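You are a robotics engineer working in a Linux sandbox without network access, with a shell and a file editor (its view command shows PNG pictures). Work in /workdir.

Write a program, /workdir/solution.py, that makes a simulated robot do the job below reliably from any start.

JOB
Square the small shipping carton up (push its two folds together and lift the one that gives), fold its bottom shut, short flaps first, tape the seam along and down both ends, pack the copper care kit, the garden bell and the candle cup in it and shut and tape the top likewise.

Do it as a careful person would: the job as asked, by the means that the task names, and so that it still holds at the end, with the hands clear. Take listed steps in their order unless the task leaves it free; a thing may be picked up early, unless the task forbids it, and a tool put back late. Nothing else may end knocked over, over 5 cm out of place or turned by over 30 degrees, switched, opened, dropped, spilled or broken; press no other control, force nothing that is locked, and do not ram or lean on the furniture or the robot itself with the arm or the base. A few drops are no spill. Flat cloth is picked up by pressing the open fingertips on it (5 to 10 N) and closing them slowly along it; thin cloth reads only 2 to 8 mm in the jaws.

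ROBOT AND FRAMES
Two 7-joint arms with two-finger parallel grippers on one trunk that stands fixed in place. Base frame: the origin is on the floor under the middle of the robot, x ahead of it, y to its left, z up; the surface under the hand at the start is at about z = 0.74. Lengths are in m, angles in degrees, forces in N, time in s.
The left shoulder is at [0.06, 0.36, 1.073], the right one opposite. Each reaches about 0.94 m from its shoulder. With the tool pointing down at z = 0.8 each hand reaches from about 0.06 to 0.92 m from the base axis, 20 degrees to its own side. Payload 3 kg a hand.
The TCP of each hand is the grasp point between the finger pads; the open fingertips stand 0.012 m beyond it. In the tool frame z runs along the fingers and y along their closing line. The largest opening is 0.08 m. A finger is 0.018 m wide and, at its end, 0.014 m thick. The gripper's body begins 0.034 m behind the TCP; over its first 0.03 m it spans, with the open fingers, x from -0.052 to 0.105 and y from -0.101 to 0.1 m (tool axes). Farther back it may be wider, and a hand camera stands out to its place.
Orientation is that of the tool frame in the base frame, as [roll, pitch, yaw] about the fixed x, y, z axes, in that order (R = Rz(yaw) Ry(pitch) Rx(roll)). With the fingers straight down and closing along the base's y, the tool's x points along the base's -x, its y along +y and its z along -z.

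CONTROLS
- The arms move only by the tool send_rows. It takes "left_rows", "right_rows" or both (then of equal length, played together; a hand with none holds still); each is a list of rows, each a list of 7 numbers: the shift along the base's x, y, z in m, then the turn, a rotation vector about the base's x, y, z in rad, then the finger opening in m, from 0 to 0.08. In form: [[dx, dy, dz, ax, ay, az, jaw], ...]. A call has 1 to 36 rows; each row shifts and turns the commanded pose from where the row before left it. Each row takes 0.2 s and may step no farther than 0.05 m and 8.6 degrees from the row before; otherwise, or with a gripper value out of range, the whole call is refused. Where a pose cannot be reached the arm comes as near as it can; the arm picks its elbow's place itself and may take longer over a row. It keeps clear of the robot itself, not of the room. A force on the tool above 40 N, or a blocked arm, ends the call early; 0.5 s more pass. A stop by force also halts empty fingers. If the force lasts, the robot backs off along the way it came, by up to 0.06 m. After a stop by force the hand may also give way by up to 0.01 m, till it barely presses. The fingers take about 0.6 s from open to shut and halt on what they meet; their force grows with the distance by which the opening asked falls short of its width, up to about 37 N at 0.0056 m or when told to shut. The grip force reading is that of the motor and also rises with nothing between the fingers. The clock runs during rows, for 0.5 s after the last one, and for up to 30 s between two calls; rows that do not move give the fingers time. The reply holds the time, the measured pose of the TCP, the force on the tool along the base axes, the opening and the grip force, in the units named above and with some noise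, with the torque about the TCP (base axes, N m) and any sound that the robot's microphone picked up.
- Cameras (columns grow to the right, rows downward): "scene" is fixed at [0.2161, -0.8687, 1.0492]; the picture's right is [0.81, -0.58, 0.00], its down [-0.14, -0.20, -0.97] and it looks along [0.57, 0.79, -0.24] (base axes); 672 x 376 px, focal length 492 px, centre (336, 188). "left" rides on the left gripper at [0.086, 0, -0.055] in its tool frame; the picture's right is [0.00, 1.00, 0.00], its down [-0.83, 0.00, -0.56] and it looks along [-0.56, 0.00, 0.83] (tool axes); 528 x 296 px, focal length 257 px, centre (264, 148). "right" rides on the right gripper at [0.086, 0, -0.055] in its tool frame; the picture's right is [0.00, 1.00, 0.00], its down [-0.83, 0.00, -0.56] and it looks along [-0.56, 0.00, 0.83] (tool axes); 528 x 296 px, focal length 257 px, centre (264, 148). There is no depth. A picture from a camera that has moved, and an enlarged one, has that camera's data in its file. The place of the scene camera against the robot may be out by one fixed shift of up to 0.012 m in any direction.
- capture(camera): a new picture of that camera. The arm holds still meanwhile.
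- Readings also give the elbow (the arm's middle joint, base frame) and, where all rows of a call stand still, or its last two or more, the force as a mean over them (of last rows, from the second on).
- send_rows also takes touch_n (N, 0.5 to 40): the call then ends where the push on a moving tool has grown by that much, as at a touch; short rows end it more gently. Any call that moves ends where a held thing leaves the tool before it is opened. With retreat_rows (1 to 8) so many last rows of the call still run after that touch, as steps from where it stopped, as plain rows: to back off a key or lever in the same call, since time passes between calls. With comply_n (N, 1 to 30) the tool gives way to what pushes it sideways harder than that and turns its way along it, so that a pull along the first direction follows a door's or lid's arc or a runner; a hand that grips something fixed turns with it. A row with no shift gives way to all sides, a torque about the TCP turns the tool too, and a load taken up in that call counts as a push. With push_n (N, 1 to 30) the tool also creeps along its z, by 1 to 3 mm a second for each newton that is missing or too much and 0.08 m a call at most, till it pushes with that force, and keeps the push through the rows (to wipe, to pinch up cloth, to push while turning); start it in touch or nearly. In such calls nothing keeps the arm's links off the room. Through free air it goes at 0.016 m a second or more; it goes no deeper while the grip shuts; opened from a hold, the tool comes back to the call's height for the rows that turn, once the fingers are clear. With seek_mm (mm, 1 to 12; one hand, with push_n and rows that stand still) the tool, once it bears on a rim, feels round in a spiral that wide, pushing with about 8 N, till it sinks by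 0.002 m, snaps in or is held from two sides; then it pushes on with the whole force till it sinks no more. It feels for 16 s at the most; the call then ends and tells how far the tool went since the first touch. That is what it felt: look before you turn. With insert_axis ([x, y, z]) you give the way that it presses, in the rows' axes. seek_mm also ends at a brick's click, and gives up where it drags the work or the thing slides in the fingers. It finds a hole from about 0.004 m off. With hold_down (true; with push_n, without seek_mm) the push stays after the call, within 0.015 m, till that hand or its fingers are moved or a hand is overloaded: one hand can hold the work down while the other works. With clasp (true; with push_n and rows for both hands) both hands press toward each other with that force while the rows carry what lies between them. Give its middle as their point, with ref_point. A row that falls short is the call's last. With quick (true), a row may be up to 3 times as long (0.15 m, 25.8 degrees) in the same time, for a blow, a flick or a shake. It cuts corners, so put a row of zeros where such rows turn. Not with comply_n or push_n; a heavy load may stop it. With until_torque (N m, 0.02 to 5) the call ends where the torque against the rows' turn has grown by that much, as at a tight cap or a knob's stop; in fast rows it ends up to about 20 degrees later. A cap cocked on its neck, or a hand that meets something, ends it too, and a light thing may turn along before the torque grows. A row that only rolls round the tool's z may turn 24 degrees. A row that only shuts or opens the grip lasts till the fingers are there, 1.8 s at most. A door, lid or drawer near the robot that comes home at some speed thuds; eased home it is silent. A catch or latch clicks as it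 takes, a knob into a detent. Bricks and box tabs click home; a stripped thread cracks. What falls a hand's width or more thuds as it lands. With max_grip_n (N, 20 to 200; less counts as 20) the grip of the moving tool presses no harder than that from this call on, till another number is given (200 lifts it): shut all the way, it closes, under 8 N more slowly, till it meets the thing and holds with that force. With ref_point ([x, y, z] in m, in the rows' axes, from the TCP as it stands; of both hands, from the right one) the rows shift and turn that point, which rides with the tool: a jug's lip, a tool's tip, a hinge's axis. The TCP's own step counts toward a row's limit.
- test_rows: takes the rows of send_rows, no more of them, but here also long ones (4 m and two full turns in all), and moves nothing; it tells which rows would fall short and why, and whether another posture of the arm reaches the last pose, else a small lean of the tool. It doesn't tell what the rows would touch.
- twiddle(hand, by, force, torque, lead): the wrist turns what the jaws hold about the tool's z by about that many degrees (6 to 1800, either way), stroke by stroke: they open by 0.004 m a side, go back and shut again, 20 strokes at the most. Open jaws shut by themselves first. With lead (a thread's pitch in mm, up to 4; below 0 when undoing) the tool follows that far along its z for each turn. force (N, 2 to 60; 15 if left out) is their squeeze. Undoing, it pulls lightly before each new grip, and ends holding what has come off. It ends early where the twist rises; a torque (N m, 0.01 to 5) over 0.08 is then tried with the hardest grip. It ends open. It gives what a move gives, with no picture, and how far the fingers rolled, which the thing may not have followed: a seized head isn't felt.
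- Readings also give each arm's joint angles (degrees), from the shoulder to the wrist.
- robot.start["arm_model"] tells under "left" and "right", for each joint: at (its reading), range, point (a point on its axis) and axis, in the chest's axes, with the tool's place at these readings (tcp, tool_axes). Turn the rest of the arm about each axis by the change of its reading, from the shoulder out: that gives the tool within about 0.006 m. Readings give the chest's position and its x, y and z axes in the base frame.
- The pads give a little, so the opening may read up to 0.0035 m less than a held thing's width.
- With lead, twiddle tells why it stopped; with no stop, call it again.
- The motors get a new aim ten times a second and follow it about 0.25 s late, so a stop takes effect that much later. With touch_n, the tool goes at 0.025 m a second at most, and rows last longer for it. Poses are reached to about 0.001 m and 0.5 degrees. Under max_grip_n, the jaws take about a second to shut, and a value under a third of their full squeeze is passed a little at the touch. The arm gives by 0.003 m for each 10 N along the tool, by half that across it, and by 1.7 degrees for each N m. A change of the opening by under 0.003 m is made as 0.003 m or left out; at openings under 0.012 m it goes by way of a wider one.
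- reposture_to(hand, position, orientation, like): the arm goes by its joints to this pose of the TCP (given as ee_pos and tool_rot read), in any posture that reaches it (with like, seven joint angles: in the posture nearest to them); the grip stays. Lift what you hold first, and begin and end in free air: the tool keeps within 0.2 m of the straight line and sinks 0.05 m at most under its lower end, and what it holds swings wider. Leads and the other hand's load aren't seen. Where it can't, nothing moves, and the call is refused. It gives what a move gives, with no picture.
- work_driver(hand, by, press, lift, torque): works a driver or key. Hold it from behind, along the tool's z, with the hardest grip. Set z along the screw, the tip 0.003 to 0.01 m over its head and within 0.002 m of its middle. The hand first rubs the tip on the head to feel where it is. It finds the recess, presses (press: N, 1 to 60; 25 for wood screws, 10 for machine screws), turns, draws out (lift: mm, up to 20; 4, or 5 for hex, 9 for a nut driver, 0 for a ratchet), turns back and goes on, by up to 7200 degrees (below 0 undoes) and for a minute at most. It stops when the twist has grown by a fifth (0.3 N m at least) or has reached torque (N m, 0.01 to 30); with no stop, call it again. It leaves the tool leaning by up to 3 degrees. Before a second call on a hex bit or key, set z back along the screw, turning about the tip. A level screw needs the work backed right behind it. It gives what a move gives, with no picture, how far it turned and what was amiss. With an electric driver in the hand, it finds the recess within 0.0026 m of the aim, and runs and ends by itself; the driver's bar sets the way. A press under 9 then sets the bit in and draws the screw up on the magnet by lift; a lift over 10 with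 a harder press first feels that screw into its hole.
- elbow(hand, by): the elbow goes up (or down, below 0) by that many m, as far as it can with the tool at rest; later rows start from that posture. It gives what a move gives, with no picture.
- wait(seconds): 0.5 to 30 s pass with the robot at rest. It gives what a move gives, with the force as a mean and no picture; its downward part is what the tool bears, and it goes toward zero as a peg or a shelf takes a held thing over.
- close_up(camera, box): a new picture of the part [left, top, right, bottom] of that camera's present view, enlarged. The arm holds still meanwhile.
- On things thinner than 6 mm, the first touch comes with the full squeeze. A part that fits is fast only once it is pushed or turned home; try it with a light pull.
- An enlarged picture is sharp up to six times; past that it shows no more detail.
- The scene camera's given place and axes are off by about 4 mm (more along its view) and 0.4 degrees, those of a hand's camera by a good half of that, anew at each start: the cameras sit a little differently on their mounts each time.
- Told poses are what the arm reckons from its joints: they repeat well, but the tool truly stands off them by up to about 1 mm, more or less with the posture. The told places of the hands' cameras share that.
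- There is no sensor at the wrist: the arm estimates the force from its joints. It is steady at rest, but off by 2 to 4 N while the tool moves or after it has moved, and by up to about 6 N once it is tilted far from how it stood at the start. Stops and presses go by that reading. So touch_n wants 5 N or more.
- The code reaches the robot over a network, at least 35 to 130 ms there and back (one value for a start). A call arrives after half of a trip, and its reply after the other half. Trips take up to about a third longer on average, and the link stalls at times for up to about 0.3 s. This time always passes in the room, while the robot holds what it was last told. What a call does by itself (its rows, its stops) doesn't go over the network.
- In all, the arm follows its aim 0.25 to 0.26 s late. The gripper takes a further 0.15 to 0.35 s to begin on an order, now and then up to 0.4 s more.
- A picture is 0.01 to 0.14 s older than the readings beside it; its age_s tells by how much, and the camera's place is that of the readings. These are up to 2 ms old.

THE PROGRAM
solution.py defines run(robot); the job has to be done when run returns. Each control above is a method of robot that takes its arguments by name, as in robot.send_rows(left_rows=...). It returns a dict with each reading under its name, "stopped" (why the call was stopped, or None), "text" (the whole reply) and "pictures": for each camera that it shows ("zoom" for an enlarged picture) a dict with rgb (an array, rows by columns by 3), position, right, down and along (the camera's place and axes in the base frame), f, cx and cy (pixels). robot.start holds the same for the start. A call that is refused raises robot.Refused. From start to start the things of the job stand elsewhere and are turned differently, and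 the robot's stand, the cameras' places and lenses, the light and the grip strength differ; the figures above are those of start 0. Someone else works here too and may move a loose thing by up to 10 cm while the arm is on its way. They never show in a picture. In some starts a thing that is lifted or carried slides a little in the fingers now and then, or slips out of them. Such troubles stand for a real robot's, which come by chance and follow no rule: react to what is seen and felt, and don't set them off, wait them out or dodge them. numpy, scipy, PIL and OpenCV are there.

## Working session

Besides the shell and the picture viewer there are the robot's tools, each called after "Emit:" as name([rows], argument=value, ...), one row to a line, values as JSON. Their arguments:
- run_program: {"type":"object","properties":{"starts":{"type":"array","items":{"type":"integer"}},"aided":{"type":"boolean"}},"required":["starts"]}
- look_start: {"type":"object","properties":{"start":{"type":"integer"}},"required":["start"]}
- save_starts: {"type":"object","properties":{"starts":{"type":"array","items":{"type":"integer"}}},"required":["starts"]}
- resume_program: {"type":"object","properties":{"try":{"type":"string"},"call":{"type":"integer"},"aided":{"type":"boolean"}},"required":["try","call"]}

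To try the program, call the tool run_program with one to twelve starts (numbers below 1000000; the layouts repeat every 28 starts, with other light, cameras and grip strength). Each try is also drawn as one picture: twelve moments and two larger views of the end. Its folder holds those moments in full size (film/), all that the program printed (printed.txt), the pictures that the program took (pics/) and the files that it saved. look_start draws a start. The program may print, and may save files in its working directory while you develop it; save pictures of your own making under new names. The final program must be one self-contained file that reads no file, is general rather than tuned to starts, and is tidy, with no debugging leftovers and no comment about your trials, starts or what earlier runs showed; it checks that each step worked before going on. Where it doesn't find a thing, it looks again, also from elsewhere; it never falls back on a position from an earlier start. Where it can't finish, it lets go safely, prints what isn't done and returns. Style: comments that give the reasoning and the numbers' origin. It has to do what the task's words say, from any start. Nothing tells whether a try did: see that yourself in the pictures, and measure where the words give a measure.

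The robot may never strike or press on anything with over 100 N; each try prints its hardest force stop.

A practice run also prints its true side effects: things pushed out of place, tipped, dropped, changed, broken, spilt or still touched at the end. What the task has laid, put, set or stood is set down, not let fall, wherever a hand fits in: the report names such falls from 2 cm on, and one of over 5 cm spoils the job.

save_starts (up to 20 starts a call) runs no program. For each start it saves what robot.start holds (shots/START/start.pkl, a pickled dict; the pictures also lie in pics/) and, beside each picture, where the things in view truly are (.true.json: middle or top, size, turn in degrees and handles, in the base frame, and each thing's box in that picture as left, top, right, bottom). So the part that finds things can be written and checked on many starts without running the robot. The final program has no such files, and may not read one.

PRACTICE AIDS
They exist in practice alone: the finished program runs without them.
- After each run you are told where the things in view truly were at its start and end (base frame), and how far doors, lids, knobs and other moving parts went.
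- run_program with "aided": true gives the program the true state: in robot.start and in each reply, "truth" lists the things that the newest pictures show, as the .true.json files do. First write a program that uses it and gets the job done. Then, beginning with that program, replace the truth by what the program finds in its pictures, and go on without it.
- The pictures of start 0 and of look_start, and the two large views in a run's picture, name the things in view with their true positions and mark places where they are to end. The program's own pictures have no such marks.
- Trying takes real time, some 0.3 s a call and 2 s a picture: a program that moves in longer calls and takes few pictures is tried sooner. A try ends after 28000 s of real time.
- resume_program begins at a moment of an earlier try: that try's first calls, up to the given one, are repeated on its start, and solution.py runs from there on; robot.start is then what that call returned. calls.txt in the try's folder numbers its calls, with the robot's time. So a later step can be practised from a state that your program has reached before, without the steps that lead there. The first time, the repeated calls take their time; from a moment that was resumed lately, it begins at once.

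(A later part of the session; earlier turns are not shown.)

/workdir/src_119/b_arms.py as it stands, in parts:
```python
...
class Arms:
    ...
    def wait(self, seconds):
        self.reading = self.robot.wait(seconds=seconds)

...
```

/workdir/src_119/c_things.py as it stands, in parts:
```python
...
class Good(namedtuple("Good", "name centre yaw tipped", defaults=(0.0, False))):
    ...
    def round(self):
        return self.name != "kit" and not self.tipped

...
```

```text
truly, at the end (base frame, m): small shipping carton middle [0.676, -0.023, 0.797], turned 1.0 degrees; small shipping carton front top flap middle [0.676, -0.061, 0.853], turned to 90.4 degrees (shut 90.0, open 0.0); small shipping carton left top flap middle [0.606, -0.099, 0.846], turned to 94.2 degrees (shut 90.0, open 0.0); small shipping carton back top flap middle [0.684, -0.138, 0.853], turned to 90.2 degrees (shut 90.0, open 0.0); small shipping carton left wall middle [0.568, -0.102, 0.797], turned to 87.4 degrees (shut 90.0, open 0.0); small shipping carton back wall middle [0.685, -0.176, 0.797], turned to 92.6 degrees (shut 90.0, open 0.0)
truly, parts that move: small shipping carton back bottom flap turns from 90 (shut) to 0 (open) degrees: 0 at the start, -5 to 90.5 on the way, 90 at the end; small shipping carton right bottom flap turns from 90 (shut) to 0 (open) degrees: -0 at the start, -0 to 162.1 on the way, 92.6 at the end; small shipping carton front bottom flap turns from 90 (shut) to 0 (open) degrees: 0 at the start, 0 to 90.4 on the way, 90 at the end; small shipping carton back wall turns from 90 (shut) to 0 (open) degrees: 178 at the start, 49.6 to 178 on the way, 92.6 at the end; small shipping carton left bottom flap turns from 90 (shut) to 0 (open) degrees: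 0 at the start, 0 to 156.6 on the way, 89.8 at the end; small shipping carton left wall turns from 90 (shut) to 0 (open) degrees: 2 at the start, 2 to 130.4 on the way, 87.4 at the end; small shipping carton back top flap turns from 90 (shut) to 0 (open) degrees: 0 at the start, -119.3 to 90.4 on the way, 90.2 at the end; small shipping carton front top flap turns from 90 (shut) to 0 (open) degrees: 0 at the start, -121.3 to 90.4 on the way, 90.4 at the end
Trying to turn the box over: stopped in row 3 (right hand): the force on the tool passed its limit at 40 N (the readings are from after the stop); the commanded pose is now the measured one
The goods are packed and the carton is taped at both ends.

start 193: the program ran to its end; ended at 786 s after 446 calls; force stops 0; side effects: none; picture: runs/120_start193/film.png
truly, at the start (base frame, m): small shipping carton middle [0.744, -0.184, 0.742], turned -132.0 degrees; copper care kit middle [0.639, 0.102, 0.756], turned 114.0 degrees; small shipping carton inside top [0.708, -0.151, 0.818], turned -132.0 degrees; garden bell middle [0.794, 0.042, 0.765], turned -24.0 degrees; candle cup middle [0.778, 0.179, 0.759], turned 85.0 degrees; small shipping carton back bottom flap middle [0.574, -0.231, 0.751], turned to 0.0 degrees (shut 90.0, open 0.0); small shipping carton back wall middle [0.643, -0.295, 0.751], turned to 178.0 degrees (shut 90.0, open 0.0); small shipping carton right bottom flap middle [0.553, -0.26, 0.744], turned to -0.0 degrees (shut 90.0, open 0.0); small shipping carton back top flap middle [0.713, -0.358, 0.751], turned to 0.0 degrees (shut 90.0, open 0.0); small shipping carton front bottom flap middle [0.675, -0.121, 0.742], turned to 0.0 degrees (shut 90.0, open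 0.0); small shipping carton left bottom flap middle [0.702, -0.097, 0.748], turned to 0.0 degrees (shut 90.0, open 0.0); small shipping carton left wall middle [0.768, -0.158, 0.748], turned to 2.0 degrees (shut 90.0, open 0.0); small shipping carton front top flap middle [0.814, -0.247, 0.742], turned to 0.0 degrees (shut 90.0, open 0.0); small shipping carton left top flap middle [0.835, -0.219, 0.748], turned to 0.0 degrees (shut 90.0, open 0.0)
truly, at the end (base frame, m): small shipping carton middle [0.679, -0.022, 0.797], turned 0.0 degrees; small shipping carton front top flap middle [0.679, -0.06, 0.853], turned to 90.4 degrees (shut 90.0, open 0.0); small shipping carton left top flap middle [0.608, -0.097, 0.847], turned to 93.9 degrees (shut 90.0, open 0.0); small shipping carton back top flap middle [0.685, -0.137, 0.853], turned to 90.2 degrees (shut 90.0, open 0.0); small shipping carton left wall middle [0.57, -0.099, 0.797], turned to 87.4 degrees (shut 90.0, open 0.0); small shipping carton back wall middle [0.685, -0.176, 0.797], turned to 92.6 degrees (shut 90.0, open 0.0)
truly, parts that move: small shipping carton back bottom flap turns from 90 (shut) to 0 (open) degrees: 0 at the start, -4.9 to 90.4 on the way, 90 at the end; small shipping carton back wall turns from 90 (shut) to 0 (open) degrees: 178 at the start, 49.5 to 178 on the way, 92.6 at the end; small shipping carton right bottom flap turns from 90 (shut) to 0 (open) degrees: -0 at the start, -0 to 157.3 on the way, 90.3 at the end; small shipping carton back top flap turns from 90 (shut) to 0 (open) degrees: 0 at the start, -120 to 90.4 on the way, 90.2 at the end; small shipping carton front bottom flap turns from 90 (shut) to 0 (open) degrees: 0 at the start, 0 to 90.5 on the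 way, 90 at the end; small shipping carton left bottom flap turns from 90 (shut) to 0 (open) degrees: 0 at the start, 0 to 162.5 on the way, 92.9 at the end; small shipping carton left wall turns from 90 (shut) to 0 (open) degrees: 2 at the start, 2 to 130.5 on the way, 87.4 at the end; small shipping carton front top flap turns from 90 (shut) to 0 (open) degrees: 0 at the start, -120.1 to 90.4 on the way, 90.4 at the end
Trying to tape the bottom: the gun does not sit in the fingers as it should
The goods are packed and the carton is taped at both ends.

start 194: the program ran to its end; ended at 901 s after 571 calls; force stops 0; side effects: none; picture: runs/120_start194/film.png
truly, at the start (base frame, m): copper care kit middle [0.605, 0.007, 0.756], turned 9.0 degrees; small shipping carton inside top [0.672, -0.269, 0.818], turned -90.0 degrees; garden bell middle [0.713, 0.052, 0.765], turned 152.0 degrees; candle cup middle [0.714, -0.079, 0.759], turned 115.0 degrees; small shipping carton back bottom flap middle [0.627, -0.418, 0.751], turned to 0.0 degrees (shut 90.0, open 0.0); small shipping carton front bottom flap middle [0.628, -0.268, 0.742], turned to 0.0 degrees (shut 90.0, open 0.0); small shipping carton right bottom flap middle [0.631, -0.453, 0.744], turned to -0.0 degrees (shut 90.0, open 0.0); small shipping carton left bottom flap middle [0.632, -0.233, 0.748], turned to 0.0 degrees (shut 90.0, open 0.0); small shipping carton back wall middle [0.721, -0.419, 0.751], turned to 178.0 degrees (shut 90.0, open 0.0); narrow gold wing middle [0.66, 0.765, 0.774], turned -90.0 degrees; small shipping carton right wall middle [0.721, -0.454, 0.744], turned to 2.0 degrees (shut 90.0, open 0.0); small shipping carton left wall middle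 [0.722, -0.234, 0.748], turned to 2.0 degrees (shut 90.0, open 0.0)
truly, at the end (base frame, m): small shipping carton middle [0.666, -0.024, 0.797], turned 0.0 degrees; candle cup middle [0.669, -0.076, 0.794], turned 135.0 degrees; small shipping carton front top flap middle [0.666, -0.049, 0.882], turned to 41.6 degrees (shut 90.0, open 0.0); small shipping carton back top flap middle [0.673, -0.151, 0.881], turned to 42.6 degrees (shut 90.0, open 0.0); small shipping carton left top flap middle [0.596, -0.099, 0.847], turned to 93.5 degrees (shut 90.0, open 0.0); small shipping carton back wall middle [0.674, -0.177, 0.797], turned to 92.5 degrees (shut 90.0, open 0.0); small shipping carton left wall middle [0.558, -0.101, 0.797], turned to 87.5 degrees (shut 90.0, open 0.0); small shipping carton right top flap middle [0.744, -0.101, 0.846], turned to 94.3 degrees (shut 90.0, open 0.0)
truly, parts that move: small shipping carton back bottom flap turns from 90 (shut) to 0 (open) degrees: 0 at the start, -4.9 to 90.4 on the way, 90 at the end; small shipping carton front bottom flap turns from 90 (shut) to 0 (open) degrees: 0 at the start, 0 to 90.5 on the way, 90 at the end; small shipping carton right bottom flap turns from 90 (shut) to 0 (open) degrees: -0 at the start, -0 to 155.7 on the way, 89.7 at the end; small shipping carton left bottom flap turns from 90 (shut) to 0 (open) degrees: 0 at the start, 0 to 163.7 on the way, 93.2 at the end; small shipping carton back wall turns from 90 (shut) to 0 (open) degrees: 178 at the start, 50 to 178 on the way, 92.5 at the end; small shipping carton right wall turns from 90 (shut) to 0 (open) degrees: 2 at the start, 2 to 130 on the way, 87.5 at the end; small shipping carton left wall turns from 90 (shut) to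 0 (open) degrees: 2 at the start, 2 to 130 on the way, 87.5 at the end; small shipping carton left top flap turns from 90 (shut) to 0 (open) degrees: 0 at the start, 0 to 158.3 on the way, 93.5 at the end
Trying to tape the top: stopped in row 18 (right hand): the held thing left the tool; the commanded pose is now the measured one
Trying to tape the top: the tape gun is not in sight
Trying to tape the top: the tape gun is not in sight
Trying to tape the top: the tape gun is not in sight
Trying to tape the top: the tape gun is not in sight
Trying to tape the top: the tape gun is not in sight
Trying to tape the top: the tape gun is not in sight
Trying to tape the top: the tape gun is not in sight
Not done: tape the top, put the tape gun back.
```

```bash
cd /workdir && ls runs/120_start194/pics | tail -50 | tr '\n' ' '; echo; grep -n "" runs/120_start194/calls.txt | sed -n 385,430p | cut -c1-120 | awk '{printf "%s | ", $0}'; cat tools/sh.py; cat src/e_1b_roller.py
```

```text
564_right.json 564_right.png 566_left.json 566_left.png 567_right.json 567_right.png 570_left.json 570_left.png 571_right.json 571_right.png 573_right.json 573_right.png 575_right.json 575_right.png 577_right.json 577_right.png 579_right.json 579_right.png 585_left.json 585_left.png 586_right.json 586_right.png 587_left.json 587_left.png 588_right.json 588_right.png 590_left.json 590_left.png 591_right.json 591_right.png 600_left.json 600_left.png 601_right.json 601_right.png 603_left.json 603_left.png 604_right.json 604_right.png 607_left.json 607_left.png 608_right.json 608_right.png 610_right.json 610_right.png 612_right.json 612_right.png 614_right.json 614_right.png 616_right.json 616_right.png 
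385:385 673.0 s send_rows | 386:386 675.4 s send_rows | 387:387 675.5 s capture | 388:388 675.6 s capture | 389:389 678.4 s send_rows | 390:390 678.5 s capture | 391:391 680.5 s send_rows | 392:392 680.5 s capture | 393:393 683.0 s send_rows | 394:394 683.1 s capture | 395:395 685.3 s send_rows | 396:396 685.4 s capture | 397:397 686.5 s send_rows | 398:398 689.3 s send_rows | 399:399 692.1 s send_rows | 400:400 693.1 s reposture_to | 401:401 695.5 s send_rows | 402:402 695.6 s capture | 403:403 695.7 s capture | 404:404 696.0 s capture | 405:405 696.0 s capture | 406:406 698.6 s send_rows | 407:407 698.7 s capture | 408:408 698.8 s capture | 409:409 701.7 s send_rows | 410:410 704.1 s send_rows | 411:411 704.2 s capture | 412:412 704.3 s capture | 413:413 707.1 s send_rows | 414:414 707.2 s capture | 415:415 709.2 s send_rows | 416:416 709.3 s capture | 417:417 711.6 s send_rows | 418:418 711.7 s capture | 419:419 713.9 s send_rows | 420:420 714.0 s capture | 421:421 715.2 s send_rows | 422:422 718.0 s send_rows | 423:423 720.7 s send_rows | 424:424 723.1 s send_rows | 425:425 723.2 s capture | 426:426 723.3 s capture | 427:427 723.6 s capture | 428:428 723.7 s capture | 429:429 726.3 s send_rows | 430:430 726.4 s capture | import sys,glob
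exec(open('/workdir/vis/lib.py').read())
d=glob.glob(f'runs/{sys.argv[1]}*')[0]; ns=sys.argv[4:]
fs=[glob.glob(f'{d}/pics/{int(n):03d}_*.png')[0] for n in ns]
sheet([loadpic(f)['rgb'] for f in fs],cols=int(sys.argv[2]),scale=float(sys.argv[3]),labels=ns)


# ---------------------------------------------------------------------------------------
# Guiding the tape gun
# ---------------------------------------------------------------------------------------
CLEARING = vec(0.75, -0.54, TABLE)     # with its roll here, it is within reach and clear of the box


def gun_grasp(gun, up):
    return Pose(gun.place(GUN_GRIP.p) + up * EZ, gun.R @ GUN_GRIP.R, 0.05)


def gun_way(gun, grip, clearance):
    """The hand's poses from over a lying gun to where it hangs nose down to the right of
    the box. It is carried there level and then tilted. Its nose (0.187 m from the fingers)
    stays `clearance` over the table, so it cannot fall far."""
    stations = [(gun.place(GUN_GRIP.p), gun.yaw, 0)]
    stations += [(vec(0.67, -0.52, 0), -70 - 20 * tilt / 90, tilt) for tilt in range(0, 91, 15)]
    way = []
    for place, yaw, tilt in stations:
        R = rot(EZ, yaw) @ rot(EY, tilt)
        p = at_height(place, TABLE + clearance + 0.187 * sin(tilt) + GUN_HEIGHT * cos(tilt))
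        way.append(Pose(p + R @ (grip.p - GUN_GRIP.p), R @ grip.R))
    return way


def topplings(gun):
    """Ways to push a gun that stands on edge over onto its side plate. The face of the
    roll has to rise as it tips, so the fingers rise too. The roll lands 0.12 m away, which
    must be in the clearing."""
    foot = at_height(gun.place(ROLL_AT), TABLE)
    if gun.lies_flat or np.linalg.norm(foot - 0.12 * gun.R[:, 2] - CLEARING) > 0.15:
        return []
    stations = (0.065, 0.22), (0.065, 0.057), (-0.025, 0.115), (-0.025, 0.22)
    return [[tip_pose(foot + out * gun.R[:, 2] + up * EZ, leaning(gun.yaw - 90 * side, lean * side),
                      0.02, TIP_MIDDLE) for out, up in stations]
            for lean in (35, 15, -5) for side in (1, -1)]


def drawings(gun, box):
    """Ways to slide the gun by its handle into the clearing, first those that turn its
    nose farthest to the front."""
    foot = at_height(gun.place(ROLL_AT), TABLE)
    size = 0.18, 0.12, 0.06 if gun.lies_flat else 0.16      # of the roll and roller together
    head = Obstacle(foot + 0.03 * heading(gun.yaw), gun.yaw, size, False)
    rated = []
    for p in gun.place(0.03 * EX), gun.place(-0.03 * EX):
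        handle = Obstacle(at_height(p, TABLE), gun.yaw, None, False)
        for grasp, _, _ in grasps("right", handle, 0, p[2] - TABLE, (0, 20, -20), [box, head]):
            twist = swing_twist("right", grasp.R)[1] - TWIST_MIDDLE["right"]
            for turn in np.clip(-gun.yaw, -140 - twist, 140 - twist) * vec(1, 0.5, 0):
                way = [Pose(foot + t * (CLEARING - foot) + rot(EZ, t * turn) @ (p - foot) + up * EZ,
                            rot(EZ, t * turn) @ grasp.R)
                       for t, up in ((0, 0.15), (0, 0.04), *((t / 4, 0) for t in range(5)), (1, 0.15))]
                rated.append((abs(gun.yaw + turn), way))
    return [way for _, way in sorted(rated, key=lambda entry: entry[0])]


def draggings(gun, box):
    """Ways to press on the hub of a lying gun and so drag it into the clearing, for when
    its handle is out of reach. Going 4 mm too deep gives about 12 N."""
    foot, top = at_height(gun.place(ROLL_AT), TABLE), GUN_HEIGHT + HUB[0, 2]
    if not gun.lies_flat or np.linalg.norm(foot - CLEARING) < 0.03:
        return []
    stations = (foot, 0.12), (foot, 0.015), (foot, -0.004), (CLEARING, -0.004), (CLEARING, 0.12)
    return [[tip_pose(p + (top + up) * EZ, grasp.R, 0.01, TIP_FAR_SIDE) for p, up in stations]
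            for grasp, _, _ in grasps("right", Obstacle(foot, 0, None, True), 0, top, (0, 20, 40), [box])]


class Roller:
    """Moves the gun in the right hand by its roller. A place is (along, up, nose): the
    roller's axle over the seam, in the box's directions and from the top of the shut
    flaps, with the gun pointing down but its nose `nose` degrees ahead of its handle."""

    def __init__(self, arms, eyes, box):
        self.arms, self.eyes, self.box = arms, eyes, box
        self.slide = np.zeros(3)
        self.sunk = 0.0                      # how much shorter the gun has felt than it is
        self.place = 0.134, -0.051, 8        # 8 mm off the far wall, at the strip's foot

    def pose(self, along, up, nose=0.0):
        box, grip = self.box, slid_grip(self.slide)
        forward = sin(nose) * box.along - cos(nose) * EZ
        R = np.column_stack([forward, np.cross(-box.across, forward), -box.across])
        axle = box.point(along, 0, BOARD + up) + self.sunk * forward
        return Pose(axle + R @ (grip.p - ROLLER_AT), R @ grip.R)

    def come_beside(self):
        """Over the far wall the arm would be stretched too far, so the gun comes from the side."""
        p, R, _ = self.pose(*self.place)
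        self.arms.fly(right=Pose(p - vec(0.01, 0.14, 0), R))
        self.follow_slide()

    def roll(self, *places, speed=0.03):
        self.place = places[-1]
        self.arms.move(right=[self.pose(*place) for place in places], speed=speed, turn=20)

    def press(self, place, normal):
        """Set the roller with 9 N on a face of the box, which with the arm gives by 0.4 mm
        for each newton. Returns whether that force was reached."""
        free = self.arms.force("right")
        for _ in range(4):
            self.roll(place, speed=0.015)
            missing = 9 - (self.arms.force("right") - free) @ normal
            if abs(missing) < 3:
                return True
            self.sunk += missing / 2500
        return False

    def follow_slide(self):
        """Look whether the gun has slid in the jaws, and allow for it from now on: 4 degrees
        would put the tape 12 mm off the seam. Changes within the camera's error are left out.
        Returns whether there was a change."""
        seen = self.eyes.find_slide()
        if (np.abs(seen) > (0.018, 0.012, 11)).any():
            raise Trouble("the gun has slid too far in the fingers")
        changed = np.abs(seen - self.slide) > (0.009, 0.0025, 1.3)
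        if changed[0]:
            self.sunk = 0.0
        # A shift across the handle and a turn look much alike, so they go together.
        self.slide = np.where([changed[0], changed[1:].any(), changed[1:].any()], seen, self.slide)
        return changed.any()

    def leave(self):
        """Off the box and away to the right, which cuts the tape while the box is still held."""
        along, up = self.place[:2]
        away = 0.03 * EZ if abs(along) < 0.11 and up > 0 else 0.02 * np.sign(along) * self.box.along
        p = self.arms.pose("right").p
        self.arms.move(right=[Pose(p + away), Pose(p + away - vec(0.01, 0.17, 0))], speed=0.1)
```

View /workdir/runs/120_start194/film.png

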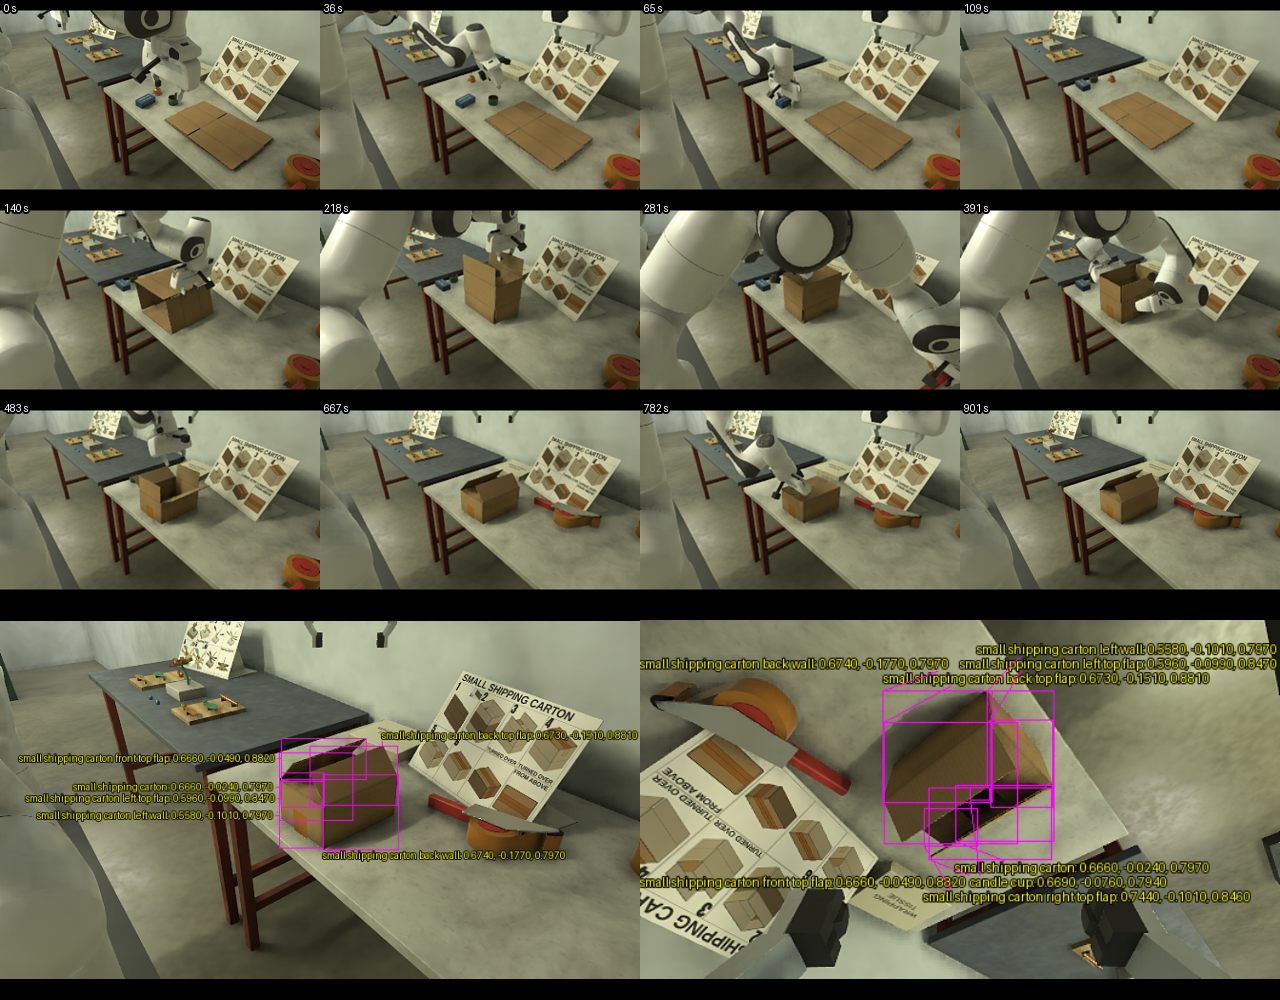

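```bash
cd /workdir && cat ex/t12.py ex/t14.py ex/t13.py; sed -n 1,40p src/dev.py; cat tools/build.py; grep -l "left the tool" runs/*/printed.txt runs/*/log.txt 2>/dev/null | wc -l
```

```text
def experiment(job, spy):
    A = job.arms; spy.step = '6 tape'
    for k in DEV['ks']:
        DEV['drop'] = {'gun': [k]}; spy.carried['right'] = 0
        try:
            job.take_gun(); Roller(A, job.eyes, job.box).come_beside(); job.put_gun_back()
        except Trouble as e: log('TROUBLE', e)
        z = A.pose('right').p
        job.held.clear(); job.back_off('right'); A.wait(1)
        job.rise_and_fly(right=LOOKOUTS['right'][0]); job.eyes.shoot('right')
        t = spy.truth['red tape gun']; print(k, z, {q: t[q] for q in ('yaw', 'tilt', 'handles')})
        DEV['drop'] = {}
        try:
            job.tidy_gun()
        except Trouble as e: print('  not recovered', e); break
def experiment(job, spy):
    A = job.arms; spy.step = '6 tape'; job.hold_seam()
    for k in DEV['ks']:
        DEV['drop'] = {'gun': [k]}; spy.carried['right'] = 0
        try:
            job.take_gun(); r = Roller(A, job.eyes, job.box); r.come_beside(); r.roll((0.134, -0.051, 8), speed=0.1); r.leave(); job.put_gun_back(); continue
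        except Trouble as e: log('TROUBLE', e)
        z = A.pose('right').p
        job.held.clear(); job.back_off('right'); A.wait(1)
        job.rise_and_fly(right=LOOKOUTS['right'][0]); job.eyes.shoot('right')
        t = spy.truth['red tape gun']; print(k, z, {q: t[q] for q in ('yaw', 'tilt', 'handles')})
        DEV['drop'] = {}
        try:
            job.tidy_gun()
        except Trouble as e: print('  not recovered', e); break
def experiment(job, spy):
    spy.step = '6 tape'
    x, y, yaw = DEV['home']; job.gun_home = Gun(vec(x, y, TABLE + GUN_HEIGHT), rot(EZ, yaw))
    if job.box is None:
        job.box = Box(DEV.get('stance', 'inverted'), WORK, 0.0, 0.0, (95.0, 95.0, 60.0, 60.0)); job.left_edge = 0.4
        job.eyes.white = {h: vec(*w) for h, w in DEV['white'].items()}
    Job.recover(job); job.look_at_box()
    print(DEV.get('tidy') or job.attempt('seal', job.seal), job.attempt('tidy', job.tidy_gun))

# ======================= development only =======================
import pickle, base64, traceback, sys
np.set_printoptions(precision=4, suppress=True, linewidth=200)
LOG = open('log.txt', 'w')
def log(*a): print(*a, file=LOG, flush=True)
def fm(v, n=1): return '(' + ' '.join(f'{x:.{n}f}' for x in v) + ')'
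class Spy:
    """counts calls, logs readings, keeps the truth"""
    def __init__(s, robot, n0):
        s.r = robot; s.start = robot.start; s.Refused = robot.Refused; s.n = n0; s.truth = {}; s.shots = []; s.step = ''; s.job = None; s.fresh = {}; s.carried = {}
    def __getattr__(s, name):
        f = getattr(s.r, name)
        def call(**kw):
            s.n += 1
            cut = False
            if name == 'send_rows' and DEV.get('drop') and s.job:
                for h in HANDS:
                    held = s.job.held.get(h)
                    if not held: s.carried[h] = 0
                    elif h + '_rows' in kw and ('transfer' not in str([f.name for f in traceback.extract_stack()])) and DEV['drop'].get(held[0]) and any(q in s.step for q in DEV.get('dropin', ('pack', 'tape', 'gun'))):
                        rows = kw[h + '_rows']; k = DEV['drop'][held[0]][0] - s.carried[h]; s.carried[h] += len(rows)
                        if k < len(rows):
                            log('!! inject', held[0], DEV['drop'][held[0]].pop(0)); cut = True
                            k = min(max(k, 0), 32)
                            kw = {h + '_rows': rows[:k] + [(rows[k + j][:6] if k + j < len(rows) else [0] * 6) + [s.job.arms.gap(h) + 0.008] for j in range(3)]}
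            r = f(**kw)
            if cut:
                s.n += 1; r = dict(s.r.send_rows(**{list(kw)[0]: [[0] * 7] * 4})); r['stopped'] = 'injected drop'
            fr = sys._getframe(1); who = []
            while fr:
                if (isinstance(fr.f_locals.get('self'), (Job, Roller)) or fr.f_code.co_name.startswith('tape_')) and fr.f_code.co_name not in ('roll', 'both', 'approach', 'rise_and_fly', 'search', 'confirm_box', 'find', 'attempt', '<lambda>'): who.append(f'{fr.f_code.co_name}:{fr.f_lineno}')
                fr = fr.f_back
            who = '<'.join(who[:2])
            for t in r.get('truth') or []:
                k = t['name'].replace('small shipping carton', 'c').strip(); s.truth[k] = t; s.fresh[k] = s.n
            if name in ('capture', 'close_up'):
                a = s.job.arms
                s.shots.append(dict(n=s.n, cam=kw['camera'], step=s.step, who=who, truth=r.get('truth'), poses={h: tuple(a.pose(h)) for h in HANDS}))
            elif 'left_ee_pos' in r:
#!/usr/bin/env python3
"""build.py [truth] [stop=N] [from=RUN:STEP] [final]"""
import sys,glob,pickle,base64,os
os.chdir('/workdir'); a=sys.argv[1:]; DEV={}
for x in a:
    if x.startswith('stop='): DEV['stop']=int(x[5:])
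    elif x.startswith('from='):
        r,i=x[5:].split(':'); d=glob.glob(f'runs/{r}*')[0]; st=pickle.load(open(d+'/dev.pkl','rb'))['states'][int(i)]
        DEV['state']=base64.b64encode(pickle.dumps(st)).decode(); print('resume',os.path.basename(d),'call',st['n'])
    elif x.startswith('exp='): EXP=open(x[4:]).read(); DEV['exp']=True
    elif '=' in x: DEV[x.split('=')[0]]=eval(x.split('=',1)[1])
    else: DEV[x]=True
s=''.join(open(f).read() for f in sorted(glob.glob('src/[a-y]_*.py')))
if DEV.get('final'): s=''.join(l for l in s.splitlines(True) if not l.rstrip().endswith('# DEV'))
else: s+=f'\nDEV={DEV!r}\n'+open('src/dev.py').read()
if DEV.get('exp'): s+=EXP
compile(s,'solution.py','exec'); open('solution.py','w').write(s)
55
```

```bash
cd /workdir && cat src/d_1_views.py; sed -n 1,81p src/a_head.py
```

```text
# ---------------------------------------------------------------------------------------
# Pictures, and fitting a known shape to them
# ---------------------------------------------------------------------------------------
def ramp(x, low, high):
    return np.clip((x - low) / (high - low), 0, 1)


# Colours by two ratios that shade does not change: warm = log(R/B), green = log(G/sqrt(RB)),
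# both 0 on the table. Measured (warm, green): floor and tissue box (0.15, 0), board
# (0.5 to 0.9, 0.05), copper (0.7, -0.05), tape (1.1, 0.2), the gun's red (1, -0.5), the
# kit's blue (-0.8, 0) and the cup's green (-0.1, 0.3). The limits lie between these.
COLOURS = {
    "brown": lambda warm, green: ramp(warm, 0.15, 0.4) * ramp(green, -0.3, -0.15),
    "copper": lambda warm, green: ramp(warm, 0.4, 0.6) * ramp(green, 0.05, 0.0),
    "orange": lambda warm, green: ramp(warm, 0.6, 0.9) * ramp(green, 0.02, 0.12),
    "red": lambda warm, green: ramp(warm, 0.1, 0.3) * ramp(green, -0.1, -0.25),
    "red or orange": lambda warm, green: ramp(warm, 0.25, 0.6),
    "blue": lambda warm, green: ramp(warm, -0.2, -0.45),
    "green": lambda warm, green: ramp(warm, 0.45, 0.25) * ramp(green, 0.06, 0.16),
    "green or brown": lambda warm, green: np.maximum(ramp(warm, 0.15, 0.4), ramp(green, 0.06, 0.16)),
}


def sample(image, pixels):
    """Interpolated values at an array of (column, row); 0 outside the picture."""
    pixels = np.clip(pixels, -9, 9999).astype(np.float32)
    return cv2.remap(image, pixels[..., 0], pixels[..., 1], cv2.INTER_LINEAR)


class View:
    """A hand camera's picture. A shape is a list of convex parts, each an array of points."""

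    def __init__(self, hand, picture, pose, white, mount):
        self.hand, self.picture, self.mount = hand, picture, mount
        self.position = vec(*picture["position"])
        self.axes = np.array([picture[axis] for axis in ("right", "down", "along")], float)
        # The added 4 keeps the grain of black pixels from passing for colour.
        self.rgb = ((picture["rgb"] + 4.0) / white).astype(np.float32)
        red, green, blue = cv2.split(np.log(cv2.GaussianBlur(self.rgb, (0, 0), 0.7)))
        self.warm, self.green, self.light = red - blue, green - (red + blue) / 2, green
        self.masks = {}
        finger = np.vstack([block((-0.012, -0.002, -0.03), (0.012, 0.016, 0.014)),
                            block((-0.014, 0.004, -0.03), (0.014, 0.03, -0.015))]) + pose.jaw / 2 * EY
        self.free = 1 - self.draw([pose.p + finger * (1, side, 1) @ pose.R.T for side in (1, -1)])

    def mask(self, colour):
        if colour not in self.masks:
            mask = self.masks[colour] = COLOURS[colour](self.warm, self.green).astype(np.float32)
            if colour == "blue":       # fill in the kit's white lettering
                solid = np.uint8(mask > 0.9)
                for patch in cv2.findContours(solid, cv2.RETR_EXTERNAL, cv2.CHAIN_APPROX_SIMPLE)[0]:
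                    cv2.fillConvexPoly(mask, cv2.convexHull(patch), 1)
        return self.masks[colour]

    def in_camera(self, points, mount=None):
        """`mount` is how the camera sits off its told place: a turn and a shift."""
        mount = self.mount if mount is None else mount
        return ((points - self.position) @ self.axes.T - mount[3:]) @ matrix(mount[:3])

    def project(self, points, mount=None):
        local = self.in_camera(points, mount)
        flat = local[..., :2] / np.maximum(local[..., 2:], 0.003)
        # Pixel (0, 0) covers the picture's coordinates from 0 to 1.
        return self.picture["f"] * flat + (self.picture["cx"] - 0.5, self.picture["cy"] - 0.5)

    def faces(self, shape):
        return all(self.in_camera(part)[:, 2].min() > 0.003 for part in shape)

    def draw(self, shape):
        canvas = np.zeros(self.rgb.shape[:2], np.float32)
        for part in shape:
            corners = np.round(self.project(part) * 16).astype(np.int32)
            cv2.fillConvexPoly(canvas, cv2.convexHull(corners), 1, shift=4)
        return canvas

    def ignore(self, shape):
        self.free *= 1 - self.draw(shape)

    def share(self, shape, colour):
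        """How much of what is in sight of a shape has this colour."""
        area = self.draw(shape) * self.free
        return float((area * self.mask(colour)).sum() / max(area.sum(), 1))

    def from_above(self, image, xs, ys, z):
        """The image as it falls on a level plane: a row for each x, a column for each y."""
        return sample(image, self.project(np.stack(np.meshgrid(xs, ys, z, indexing="ij"), -1)[:, :, 0]))

    def outline(self, shape):
        """Spots 3 pixels apart round the shape's outline, as far as it is in sight: the
        two points that each lies between, how far between, its pixel and its normal."""
        pixels = self.project(np.vstack(shape))
        ends, first = [], 0
        for part in shape:
            hull = cv2.convexHull(pixels[first:first + len(part)].astype(np.float32), returnPoints=False)
            ends.append(first + np.column_stack([hull, np.roll(hull, -1)]))
            first += len(part)
        ends = np.vstack(ends)
        sides = pixels[ends[:, 1]] - pixels[ends[:, 0]]
        reached = np.cumsum(np.linalg.norm(sides, axis=1) + 1e-9)
        way = np.arange(0, reached[-1], max(3.0, reached[-1] / 30000))     # OpenCV's limit
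        side = np.searchsorted(reached, way)
        length = np.diff(reached, prepend=0)[side]
        between = (1 - (reached[side] - way) / length)[:, None]
        spots = pixels[ends[side, 0]] + between * sides[side]
        normals = sides[side, ::-1] * (1, -1) / length[:, None]
        drawn = self.draw(shape)
        inner, outer = (spots - 2.5 * normals)[None], (spots + 2.5 * normals)[None]
        keep = ((sample(drawn * self.free, inner) > 0.9) & (sample((1 - drawn) * self.free, outer) > 0.9))[0]
        return ends[side][keep], between[keep], spots[keep], normals[keep]

    def edges(self, spots, normals, colour, reach):
        """How far along each normal the colour ends, in pixels; NaN where it does not."""
        steps = np.arange(-reach - 3, reach + 3.1, 0.5)
        pixels = spots[:, None] + steps[:, None] * normals[:, None]
        kernel = np.r_[0, np.ones(5), 0, -np.ones(5), 0].astype(np.float32)[None] / 5
        drop = cv2.filter2D(sample(self.mask(colour), pixels), -1, kernel)[:, 6:-6]
        best = np.argmax(drop - 0.2 * np.abs(steps[6:-6]) / reach, axis=1)
        rows = np.arange(len(spots))[:, None]
        window = rows, best[:, None] + np.arange(13)
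        # To a fraction of a pixel: each colour across the edge is a blend of those on
        # its two sides, and the inner one's parts add up to the edge's place.
        colours = sample(self.rgb, pixels)[window]
        inner, outer = colours[:, :2].mean(axis=1)[:, None], colours[:, -2:].mean(axis=1)[:, None]
        plane = np.cross(inner, outer)
        of_inner = np.maximum((np.cross(colours, outer) * plane).sum(axis=2), 0)
        of_outer = np.maximum((np.cross(inner, colours) * plane).sum(axis=2), 0)
        blend = (of_inner / (of_inner + of_outer + 1e-12))[:, 2:-2]
        found = (drop[rows[:, 0], best] > 0.4) & (sample(self.free, pixels)[window].min(axis=1) > 0.9)
        return np.where(found, steps[best + 6] + 0.5 * (blend.sum(axis=1) - 4.5), np.nan)


def overlap(views, shape, colour):
    """Pixels of the shape that have the colour, less those that have not."""
    return sum(float((view.draw(shape) * view.free * (2 * view.mask(colour) - 1)).sum()) for view in views)


def climb(score, start, strides):
    """Raise a score by steps along one parameter at a time, halving them four times."""
    best, top = vec(*start), score(start)
    for scale in (1, 0.5, 0.25, 0.125, 0.0625):
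        for _ in range(8):
            before = top
            for step in np.diag(strides)[np.nonzero(strides)] * scale:
                for trial in (best + step, best - step):
                    value = score(trial)
                    if value > top:
                        best, top = trial, value
                        break
            if top == before:
                break
    return best


def fit(views, shapes, start, spread, mounts=None):
    """Move the outlines of shapes(parameters), a dict by colour, onto the pictures' edges.
    `spread` is how far each parameter may be expected to be off its start. With
    mounts(parameters), a dict by hand, the cameras' mounts are fitted too.
    Returns the parameters and the share of the outline that has met an edge."""
    start, spread = vec(*start), vec(*spread)

    def mount(view, x):
        return mounts(x)[view.hand] if mounts else view.mount

    def misses(x):
        points = {colour: np.vstack(shape) for colour, shape in shapes(x).items()}
        parts = []
        for view, colour, ends, between, goals, normals in matches:
            a, b = view.project(points[colour], mount(view, x))[ends.T]
            parts.append(((a + between * (b - a) - goals) * normals).sum(axis=1))
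        return np.concatenate(parts)

    x = start
    for reach in (9, 5, 3, 2):
        matches, total = [], 0
        for view in views:
            view.mount = mount(view, x)
            for colour, shape in shapes(x).items():
                ends, between, spots, normals = view.outline(shape)
                if len(spots) and view.faces(shape):
                    total += len(spots)
                    offsets = view.edges(spots, normals, colour, reach)
                    goals, found = spots + offsets[:, None] * normals, np.isfinite(offsets)
                    matches.append((view, colour, ends[found], between[found], goals[found], normals[found]))
        if total < 12:
            return x, 0.0
        for _ in range(3):
            miss = misses(x)
            slope = np.column_stack([(misses(x + step) - miss) * 1000 for step in np.diag(spread) / 1000])
            # Edges of other things count the less the farther off they are. Neighbouring
            # spots err alike, so each is only trusted to about 2 pixels.
            weighted = slope.T / (1 + (miss / (0.35 * reach)) ** 2) / 2 ** 2
            x = x - spread * np.linalg.solve(weighted @ slope + np.eye(len(x)),
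                                             weighted @ miss + (x - start) / spread)
    return x, float((np.abs(misses(x)) < 1.5).sum() / total)
"""Set up a flat shipping carton, tape its bottom, pack three things, tape its top.

The work is done at one place in front of the robot that both arms reach well:
  1. the goods are parked to the left of that place and the flat carton is slid onto it,
  2. the carton is squared into a tube and stood on its top flaps,
  3. the bottom, now uppermost, is folded (short flaps first) and taped,
  4. the box is turned over and packed, and the top is folded and taped the same way.
Things are found by fitting their known shapes to the hand cameras' pictures. Every step
looks first and checks afterwards, and is repeated if the check fails.

Lengths are in m, angles in degrees, all in the robot's base frame unless said otherwise.
"""
from collections import namedtuple
from itertools import islice

import cv2
import numpy as np
from scipy.spatial.transform import Rotation

# ---------------------------------------------------------------------------------------
# Geometry
# ---------------------------------------------------------------------------------------
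EX, EY, EZ = np.eye(3)
DOWN = np.diag([-1.0, 1.0, -1.0])   # fingers down, closing along y, camera toward the robot
TABLE = 0.74                        # height of the table top


def vec(*values):
    return np.array(values, float)


def unit(v):
    return v / np.linalg.norm(v)


def sin(degrees):
    return np.sin(np.radians(degrees))


def cos(degrees):
    return np.cos(np.radians(degrees))


def wrap(angle, period=360.0):
    """The equivalent angle that is nearest to zero."""
    return (angle + period / 2) % period - period / 2


def heading(degrees):
    return vec(cos(degrees), sin(degrees), 0)


def azimuth(v):
    return np.degrees(np.arctan2(v[1], v[0]))


def at_height(p, z):
    return vec(p[0], p[1], z)


def rot(axis, degrees):
    return Rotation.from_rotvec(unit(axis) * np.radians(degrees)).as_matrix()


def rotvec(R):
    return Rotation.from_matrix(R).as_rotvec()


def matrix(rotation_vector):
    return Rotation.from_rotvec(rotation_vector).as_matrix()


def leaning(toward, lean=0.0):
    """Tool axes with the camera on the side `toward` (an azimuth) and the fingers tilted
    from straight down by `lean` to that side, which lifts the camera."""
    return rot(EZ, toward) @ rot(EY, -lean) @ np.diag([1.0, -1.0, -1.0])


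class Trouble(Exception):
    """A step did not go as planned. It may be tried again."""
```

```bash
cd /workdir && grep -H "left the tool" runs/*/log.txt | grep -v "recover\|TROUBLE\|Trouble" | awk '{print $1,$2,$3,$4,$5,$6,$7}' | sed 's/runs\///; s/\/log.txt//' | grep -v "take:\|transfer\|put_in_box\|pack" | cut -c1-130; grep -h "left the tool" runs/11[68]*/printed.txt runs/120*/printed.txt | cut -c1-70; python3 tools/sh.py 120_start194 3 0.8 610 612 614 616 607 608
```

```text
067_start0:11 [12] park_goods:536 L p(0.690 0.043 0.834)
069_start9:165 [291] take_gun:1574<seal:1534 R p(0.698 -0.578 0.870)
071_start26:190 [325] take_gun:1599<seal:1559 R p(0.677 -0.697 0.861)
077_start26:235 [406] take_gun:1733<seal:1683 R p(0.677 -0.697 0.870)
079_start26:159 [275] come_beside:1041 R p(0.679 -0.476 1.042)
082_start26:176 [301] come_beside:1043<tape:1767 R p(0.729 -0.347 1.097)
082_start35:351 [627] take_gun:1735<seal:1685 R p(0.749 -0.578 0.889)
082_start43:401 [699] take_gun:1735<seal:1685 R p(0.684 -0.666 0.822)
104_start140:234 [411] put_gun_back:1933<tidy_gun:1946 R p(0.640 -0.421 0.836)
111_start149:159 [279] take_gun:1935<seal:1837 R p(0.689 -0.563 0.820)
111_start152:401 [711] come_beside:1158<tape:1965 R p(0.811 -0.239 0.983)
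111_start158:419 [722] take_gun:1935<seal:1837 R p(0.677 -0.536 0.820)
112_start152:447 [799] take_gun:1958<seal:1859 R p(0.672 -0.521 0.923)
114_start161:179 [322] put_gun_back:1967<seal:1861 R p(0.671 -0.517 0.816)
114_start161:395 [692] put_gun_back:1967<seal:1861 R p(0.668 -0.515 0.818)
114_start164:360 [629] take_gun:1957<seal:1859 R p(0.744 -0.578 0.818)
114_start164:386 [664] take_gun:1957<seal:1859 R p(0.743 -0.581 0.820)
Trying to pack the cup: stopped in row 1 (left hand): the held thing l
Trying to tape the bottom: stopped in row 9 (right hand): the held thi
Trying to tape the top: stopped in row 5 (right hand): the held thing 
Trying to move the goods aside: stopped in row 4 (left hand): the held
Trying to move the goods aside: stopped in row 12 (left hand): the hel
Trying to pack the cup: stopped in row 5 (left hand): the held thing l
Trying to pack the bell: stopped in row 8 (left hand): the held thing 
Trying to pack the care kit: stopped in row 8 (left hand): the held th
Trying to tape the top: stopped in row 18 (right hand): the held thing
```

View /workdir/v/a.png

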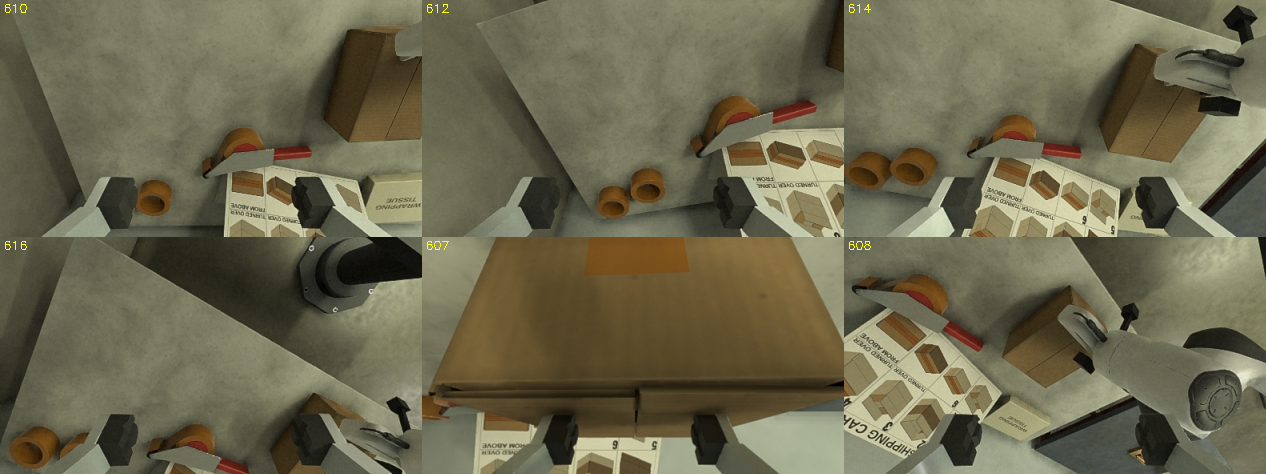

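```bash
cd /workdir && sed -n 352,386p runs/120_start194/calls.txt | awk '{printf "%s | ", $0}'; echo; grep -n "" runs/118_start179/calls.txt | wc -l; cat runs/118_start179/printed.txt | head -3; tail -1 runs/118_start179/calls.txt
```

```text
352 626.2 s capture | 353 626.4 s capture | 354 626.5 s capture | 355 629.1 s send_rows | 356 629.1 s capture | 357 629.2 s capture | 358 631.6 s send_rows | 359 634.0 s send_rows | 360 634.1 s capture | 361 634.2 s capture | 362 637.8 s send_rows | 363 637.9 s capture | 364 638.0 s test_rows | 365 640.6 s send_rows | 366 640.7 s capture | 367 642.1 s send_rows | 368 644.3 s send_rows | 369 645.9 s send_rows | 370 646.0 s capture | 371 647.6 s send_rows | 372 652.3 s send_rows | 373 654.1 s send_rows | 374 656.1 s send_rows | 375 658.8 s send_rows | 376 661.6 s send_rows | 377 666.8 s send_rows | 378 666.9 s capture | 379 667.0 s capture | 380 667.2 s capture | 381 667.3 s capture | 382 669.9 s send_rows | 383 670.0 s capture | 384 670.1 s capture | 385 673.0 s send_rows | 386 675.4 s send_rows | 
357
Trying to tape the bottom: stopped in row 9 (right hand): the held thing left the tool; the commanded pose is now the measured one
Trying to tape the bottom: the tape gun is not in sight
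Trying to tape the bottom: the tape gun is not in sight
357 539.2 s send_rows
```

```bash
cd /workdir && cat > solution.py <<'EOF'
import numpy as np
def run(robot):
    def show(tag):
        r = robot.capture(camera="scene")
        t = [t for t in r.get("truth") or [] if "gun" in t["name"]]
        print(tag, round(r["time"], 1), r["right_ee_pos"], r["right_tool_rot"], r["right_finger_gap"], [{k: x[k] for k in ("centre", "yaw", "tilt", "handles")} for x in t])
    show("at stop")
    for i in range(3):
        robot.wait(seconds=0.5); show("later")
    robot.capture(camera="right")
EOF
```

```text
(no output)
```

Emit:
resume_program(try="120_start194", call=372, aided=true)

```text
start 194: the program crashed; ended at 652 s after 1 calls; force stops 0; side effects: ship carton back top is still touched; ship carton front top is still touched; picture: runs/121_start194/film.png
truly, at the start (base frame, m): copper care kit middle [0.605, 0.007, 0.756], turned 9.0 degrees; small shipping carton inside top [0.672, -0.269, 0.818], turned -90.0 degrees; garden bell middle [0.713, 0.052, 0.765], turned 152.0 degrees; candle cup middle [0.714, -0.079, 0.759], turned 115.0 degrees; small shipping carton back bottom flap middle [0.627, -0.418, 0.751], turned to 0.0 degrees (shut 90.0, open 0.0); small shipping carton front bottom flap middle [0.628, -0.268, 0.742], turned to 0.0 degrees (shut 90.0, open 0.0); small shipping carton right bottom flap middle [0.631, -0.453, 0.744], turned to -0.0 degrees (shut 90.0, open 0.0); small shipping carton left bottom flap middle [0.632, -0.233, 0.748], turned to 0.0 degrees (shut 90.0, open 0.0); small shipping carton back wall middle [0.721, -0.419, 0.751], turned to 178.0 degrees (shut 90.0, open 0.0); narrow gold wing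 middle [0.66, 0.765, 0.774], turned -90.0 degrees; small shipping carton right wall middle [0.721, -0.454, 0.744], turned to 2.0 degrees (shut 90.0, open 0.0); small shipping carton left wall middle [0.722, -0.234, 0.748], turned to 2.0 degrees (shut 90.0, open 0.0)
truly, at the end (base frame, m): garden bell middle [0.681, -0.134, 0.801], turned -10.0 degrees; small shipping carton left top flap middle [0.606, -0.099, 0.846], turned to 94.0 degrees (shut 90.0, open 0.0); small shipping carton left wall middle [0.568, -0.101, 0.797], turned to 87.4 degrees (shut 90.0, open 0.0); small shipping carton front top flap middle [0.677, -0.062, 0.856], turned to 86.2 degrees (shut 90.0, open 0.0); small shipping carton back top flap middle [0.683, -0.139, 0.856], turned to 85.7 degrees (shut 90.0, open 0.0); small shipping carton back wall middle [0.684, -0.177, 0.797], turned to 92.6 degrees (shut 90.0, open 0.0); small shipping carton right wall middle [0.792, -0.101, 0.797], turned to 87.4 degrees (shut 90.0, open 0.0); red tape gun middle [0.878, -0.355, 0.767], turned -87.0 degrees
truly, parts that move: small shipping carton back bottom flap turns from 90 (shut) to 0 (open) degrees: 0 at the start, -4.9 to 90.4 on the way, 90 at the end; small shipping carton front bottom flap turns from 90 (shut) to 0 (open) degrees: 0 at the start, 0 to 90.5 on the way, 90.1 at the end; small shipping carton right bottom flap turns from 90 (shut) to 0 (open) degrees: -0 at the start, -0 to 155.7 on the way, 89.8 at the end; small shipping carton left bottom flap turns from 90 (shut) to 0 (open) degrees: 0 at the start, 0 to 163.7 on the way, 93.8 at the end; small shipping carton back wall turns from 90 (shut) to 0 (open) degrees: 178 at the start, 50 to 178 on the way, 92.6 at the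 end; small shipping carton right wall turns from 90 (shut) to 0 (open) degrees: 2 at the start, 2 to 130 on the way, 87.4 at the end; small shipping carton left wall turns from 90 (shut) to 0 (open) degrees: 2 at the start, 2 to 130 on the way, 87.4 at the end; small shipping carton left top flap turns from 90 (shut) to 0 (open) degrees: 0 at the start, 0 to 158.3 on the way, 94 at the end
Traceback (most recent call last):
  File "solution.py", line 7, in run
    show("at stop")
    ~~~~^^^^^^^^^^^
  File "solution.py", line 6, in show
    print(tag, round(r["time"], 1), r["right_ee_pos"], r["right_tool_rot"], r["right_finger_gap"], [{k: x[k] for k in ("centre", "yaw", "tilt", "handles")} for x in t])
                     ~^^^^^^^^
KeyError: 'time'
```

```bash
cd /workdir && cat > solution.py <<'EOF'
import numpy as np
def run(robot):
    print(robot.start["right_ee_pos"], robot.start["right_tool_rot"], robot.start["right_finger_gap"])
    def show(tag):
        r = robot.capture(camera="scene")
        t = [t for t in r.get("truth") or [] if "gun" in t["name"]]
        print(tag, [{k: x.get(k) for k in ("centre", "yaw", "tilt", "handles")} for x in t])
    show("at stop")
    for i in range(4):
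        show("later")
    robot.wait(seconds=0.5); show("later")
EOF
```

```text
(no output)
```

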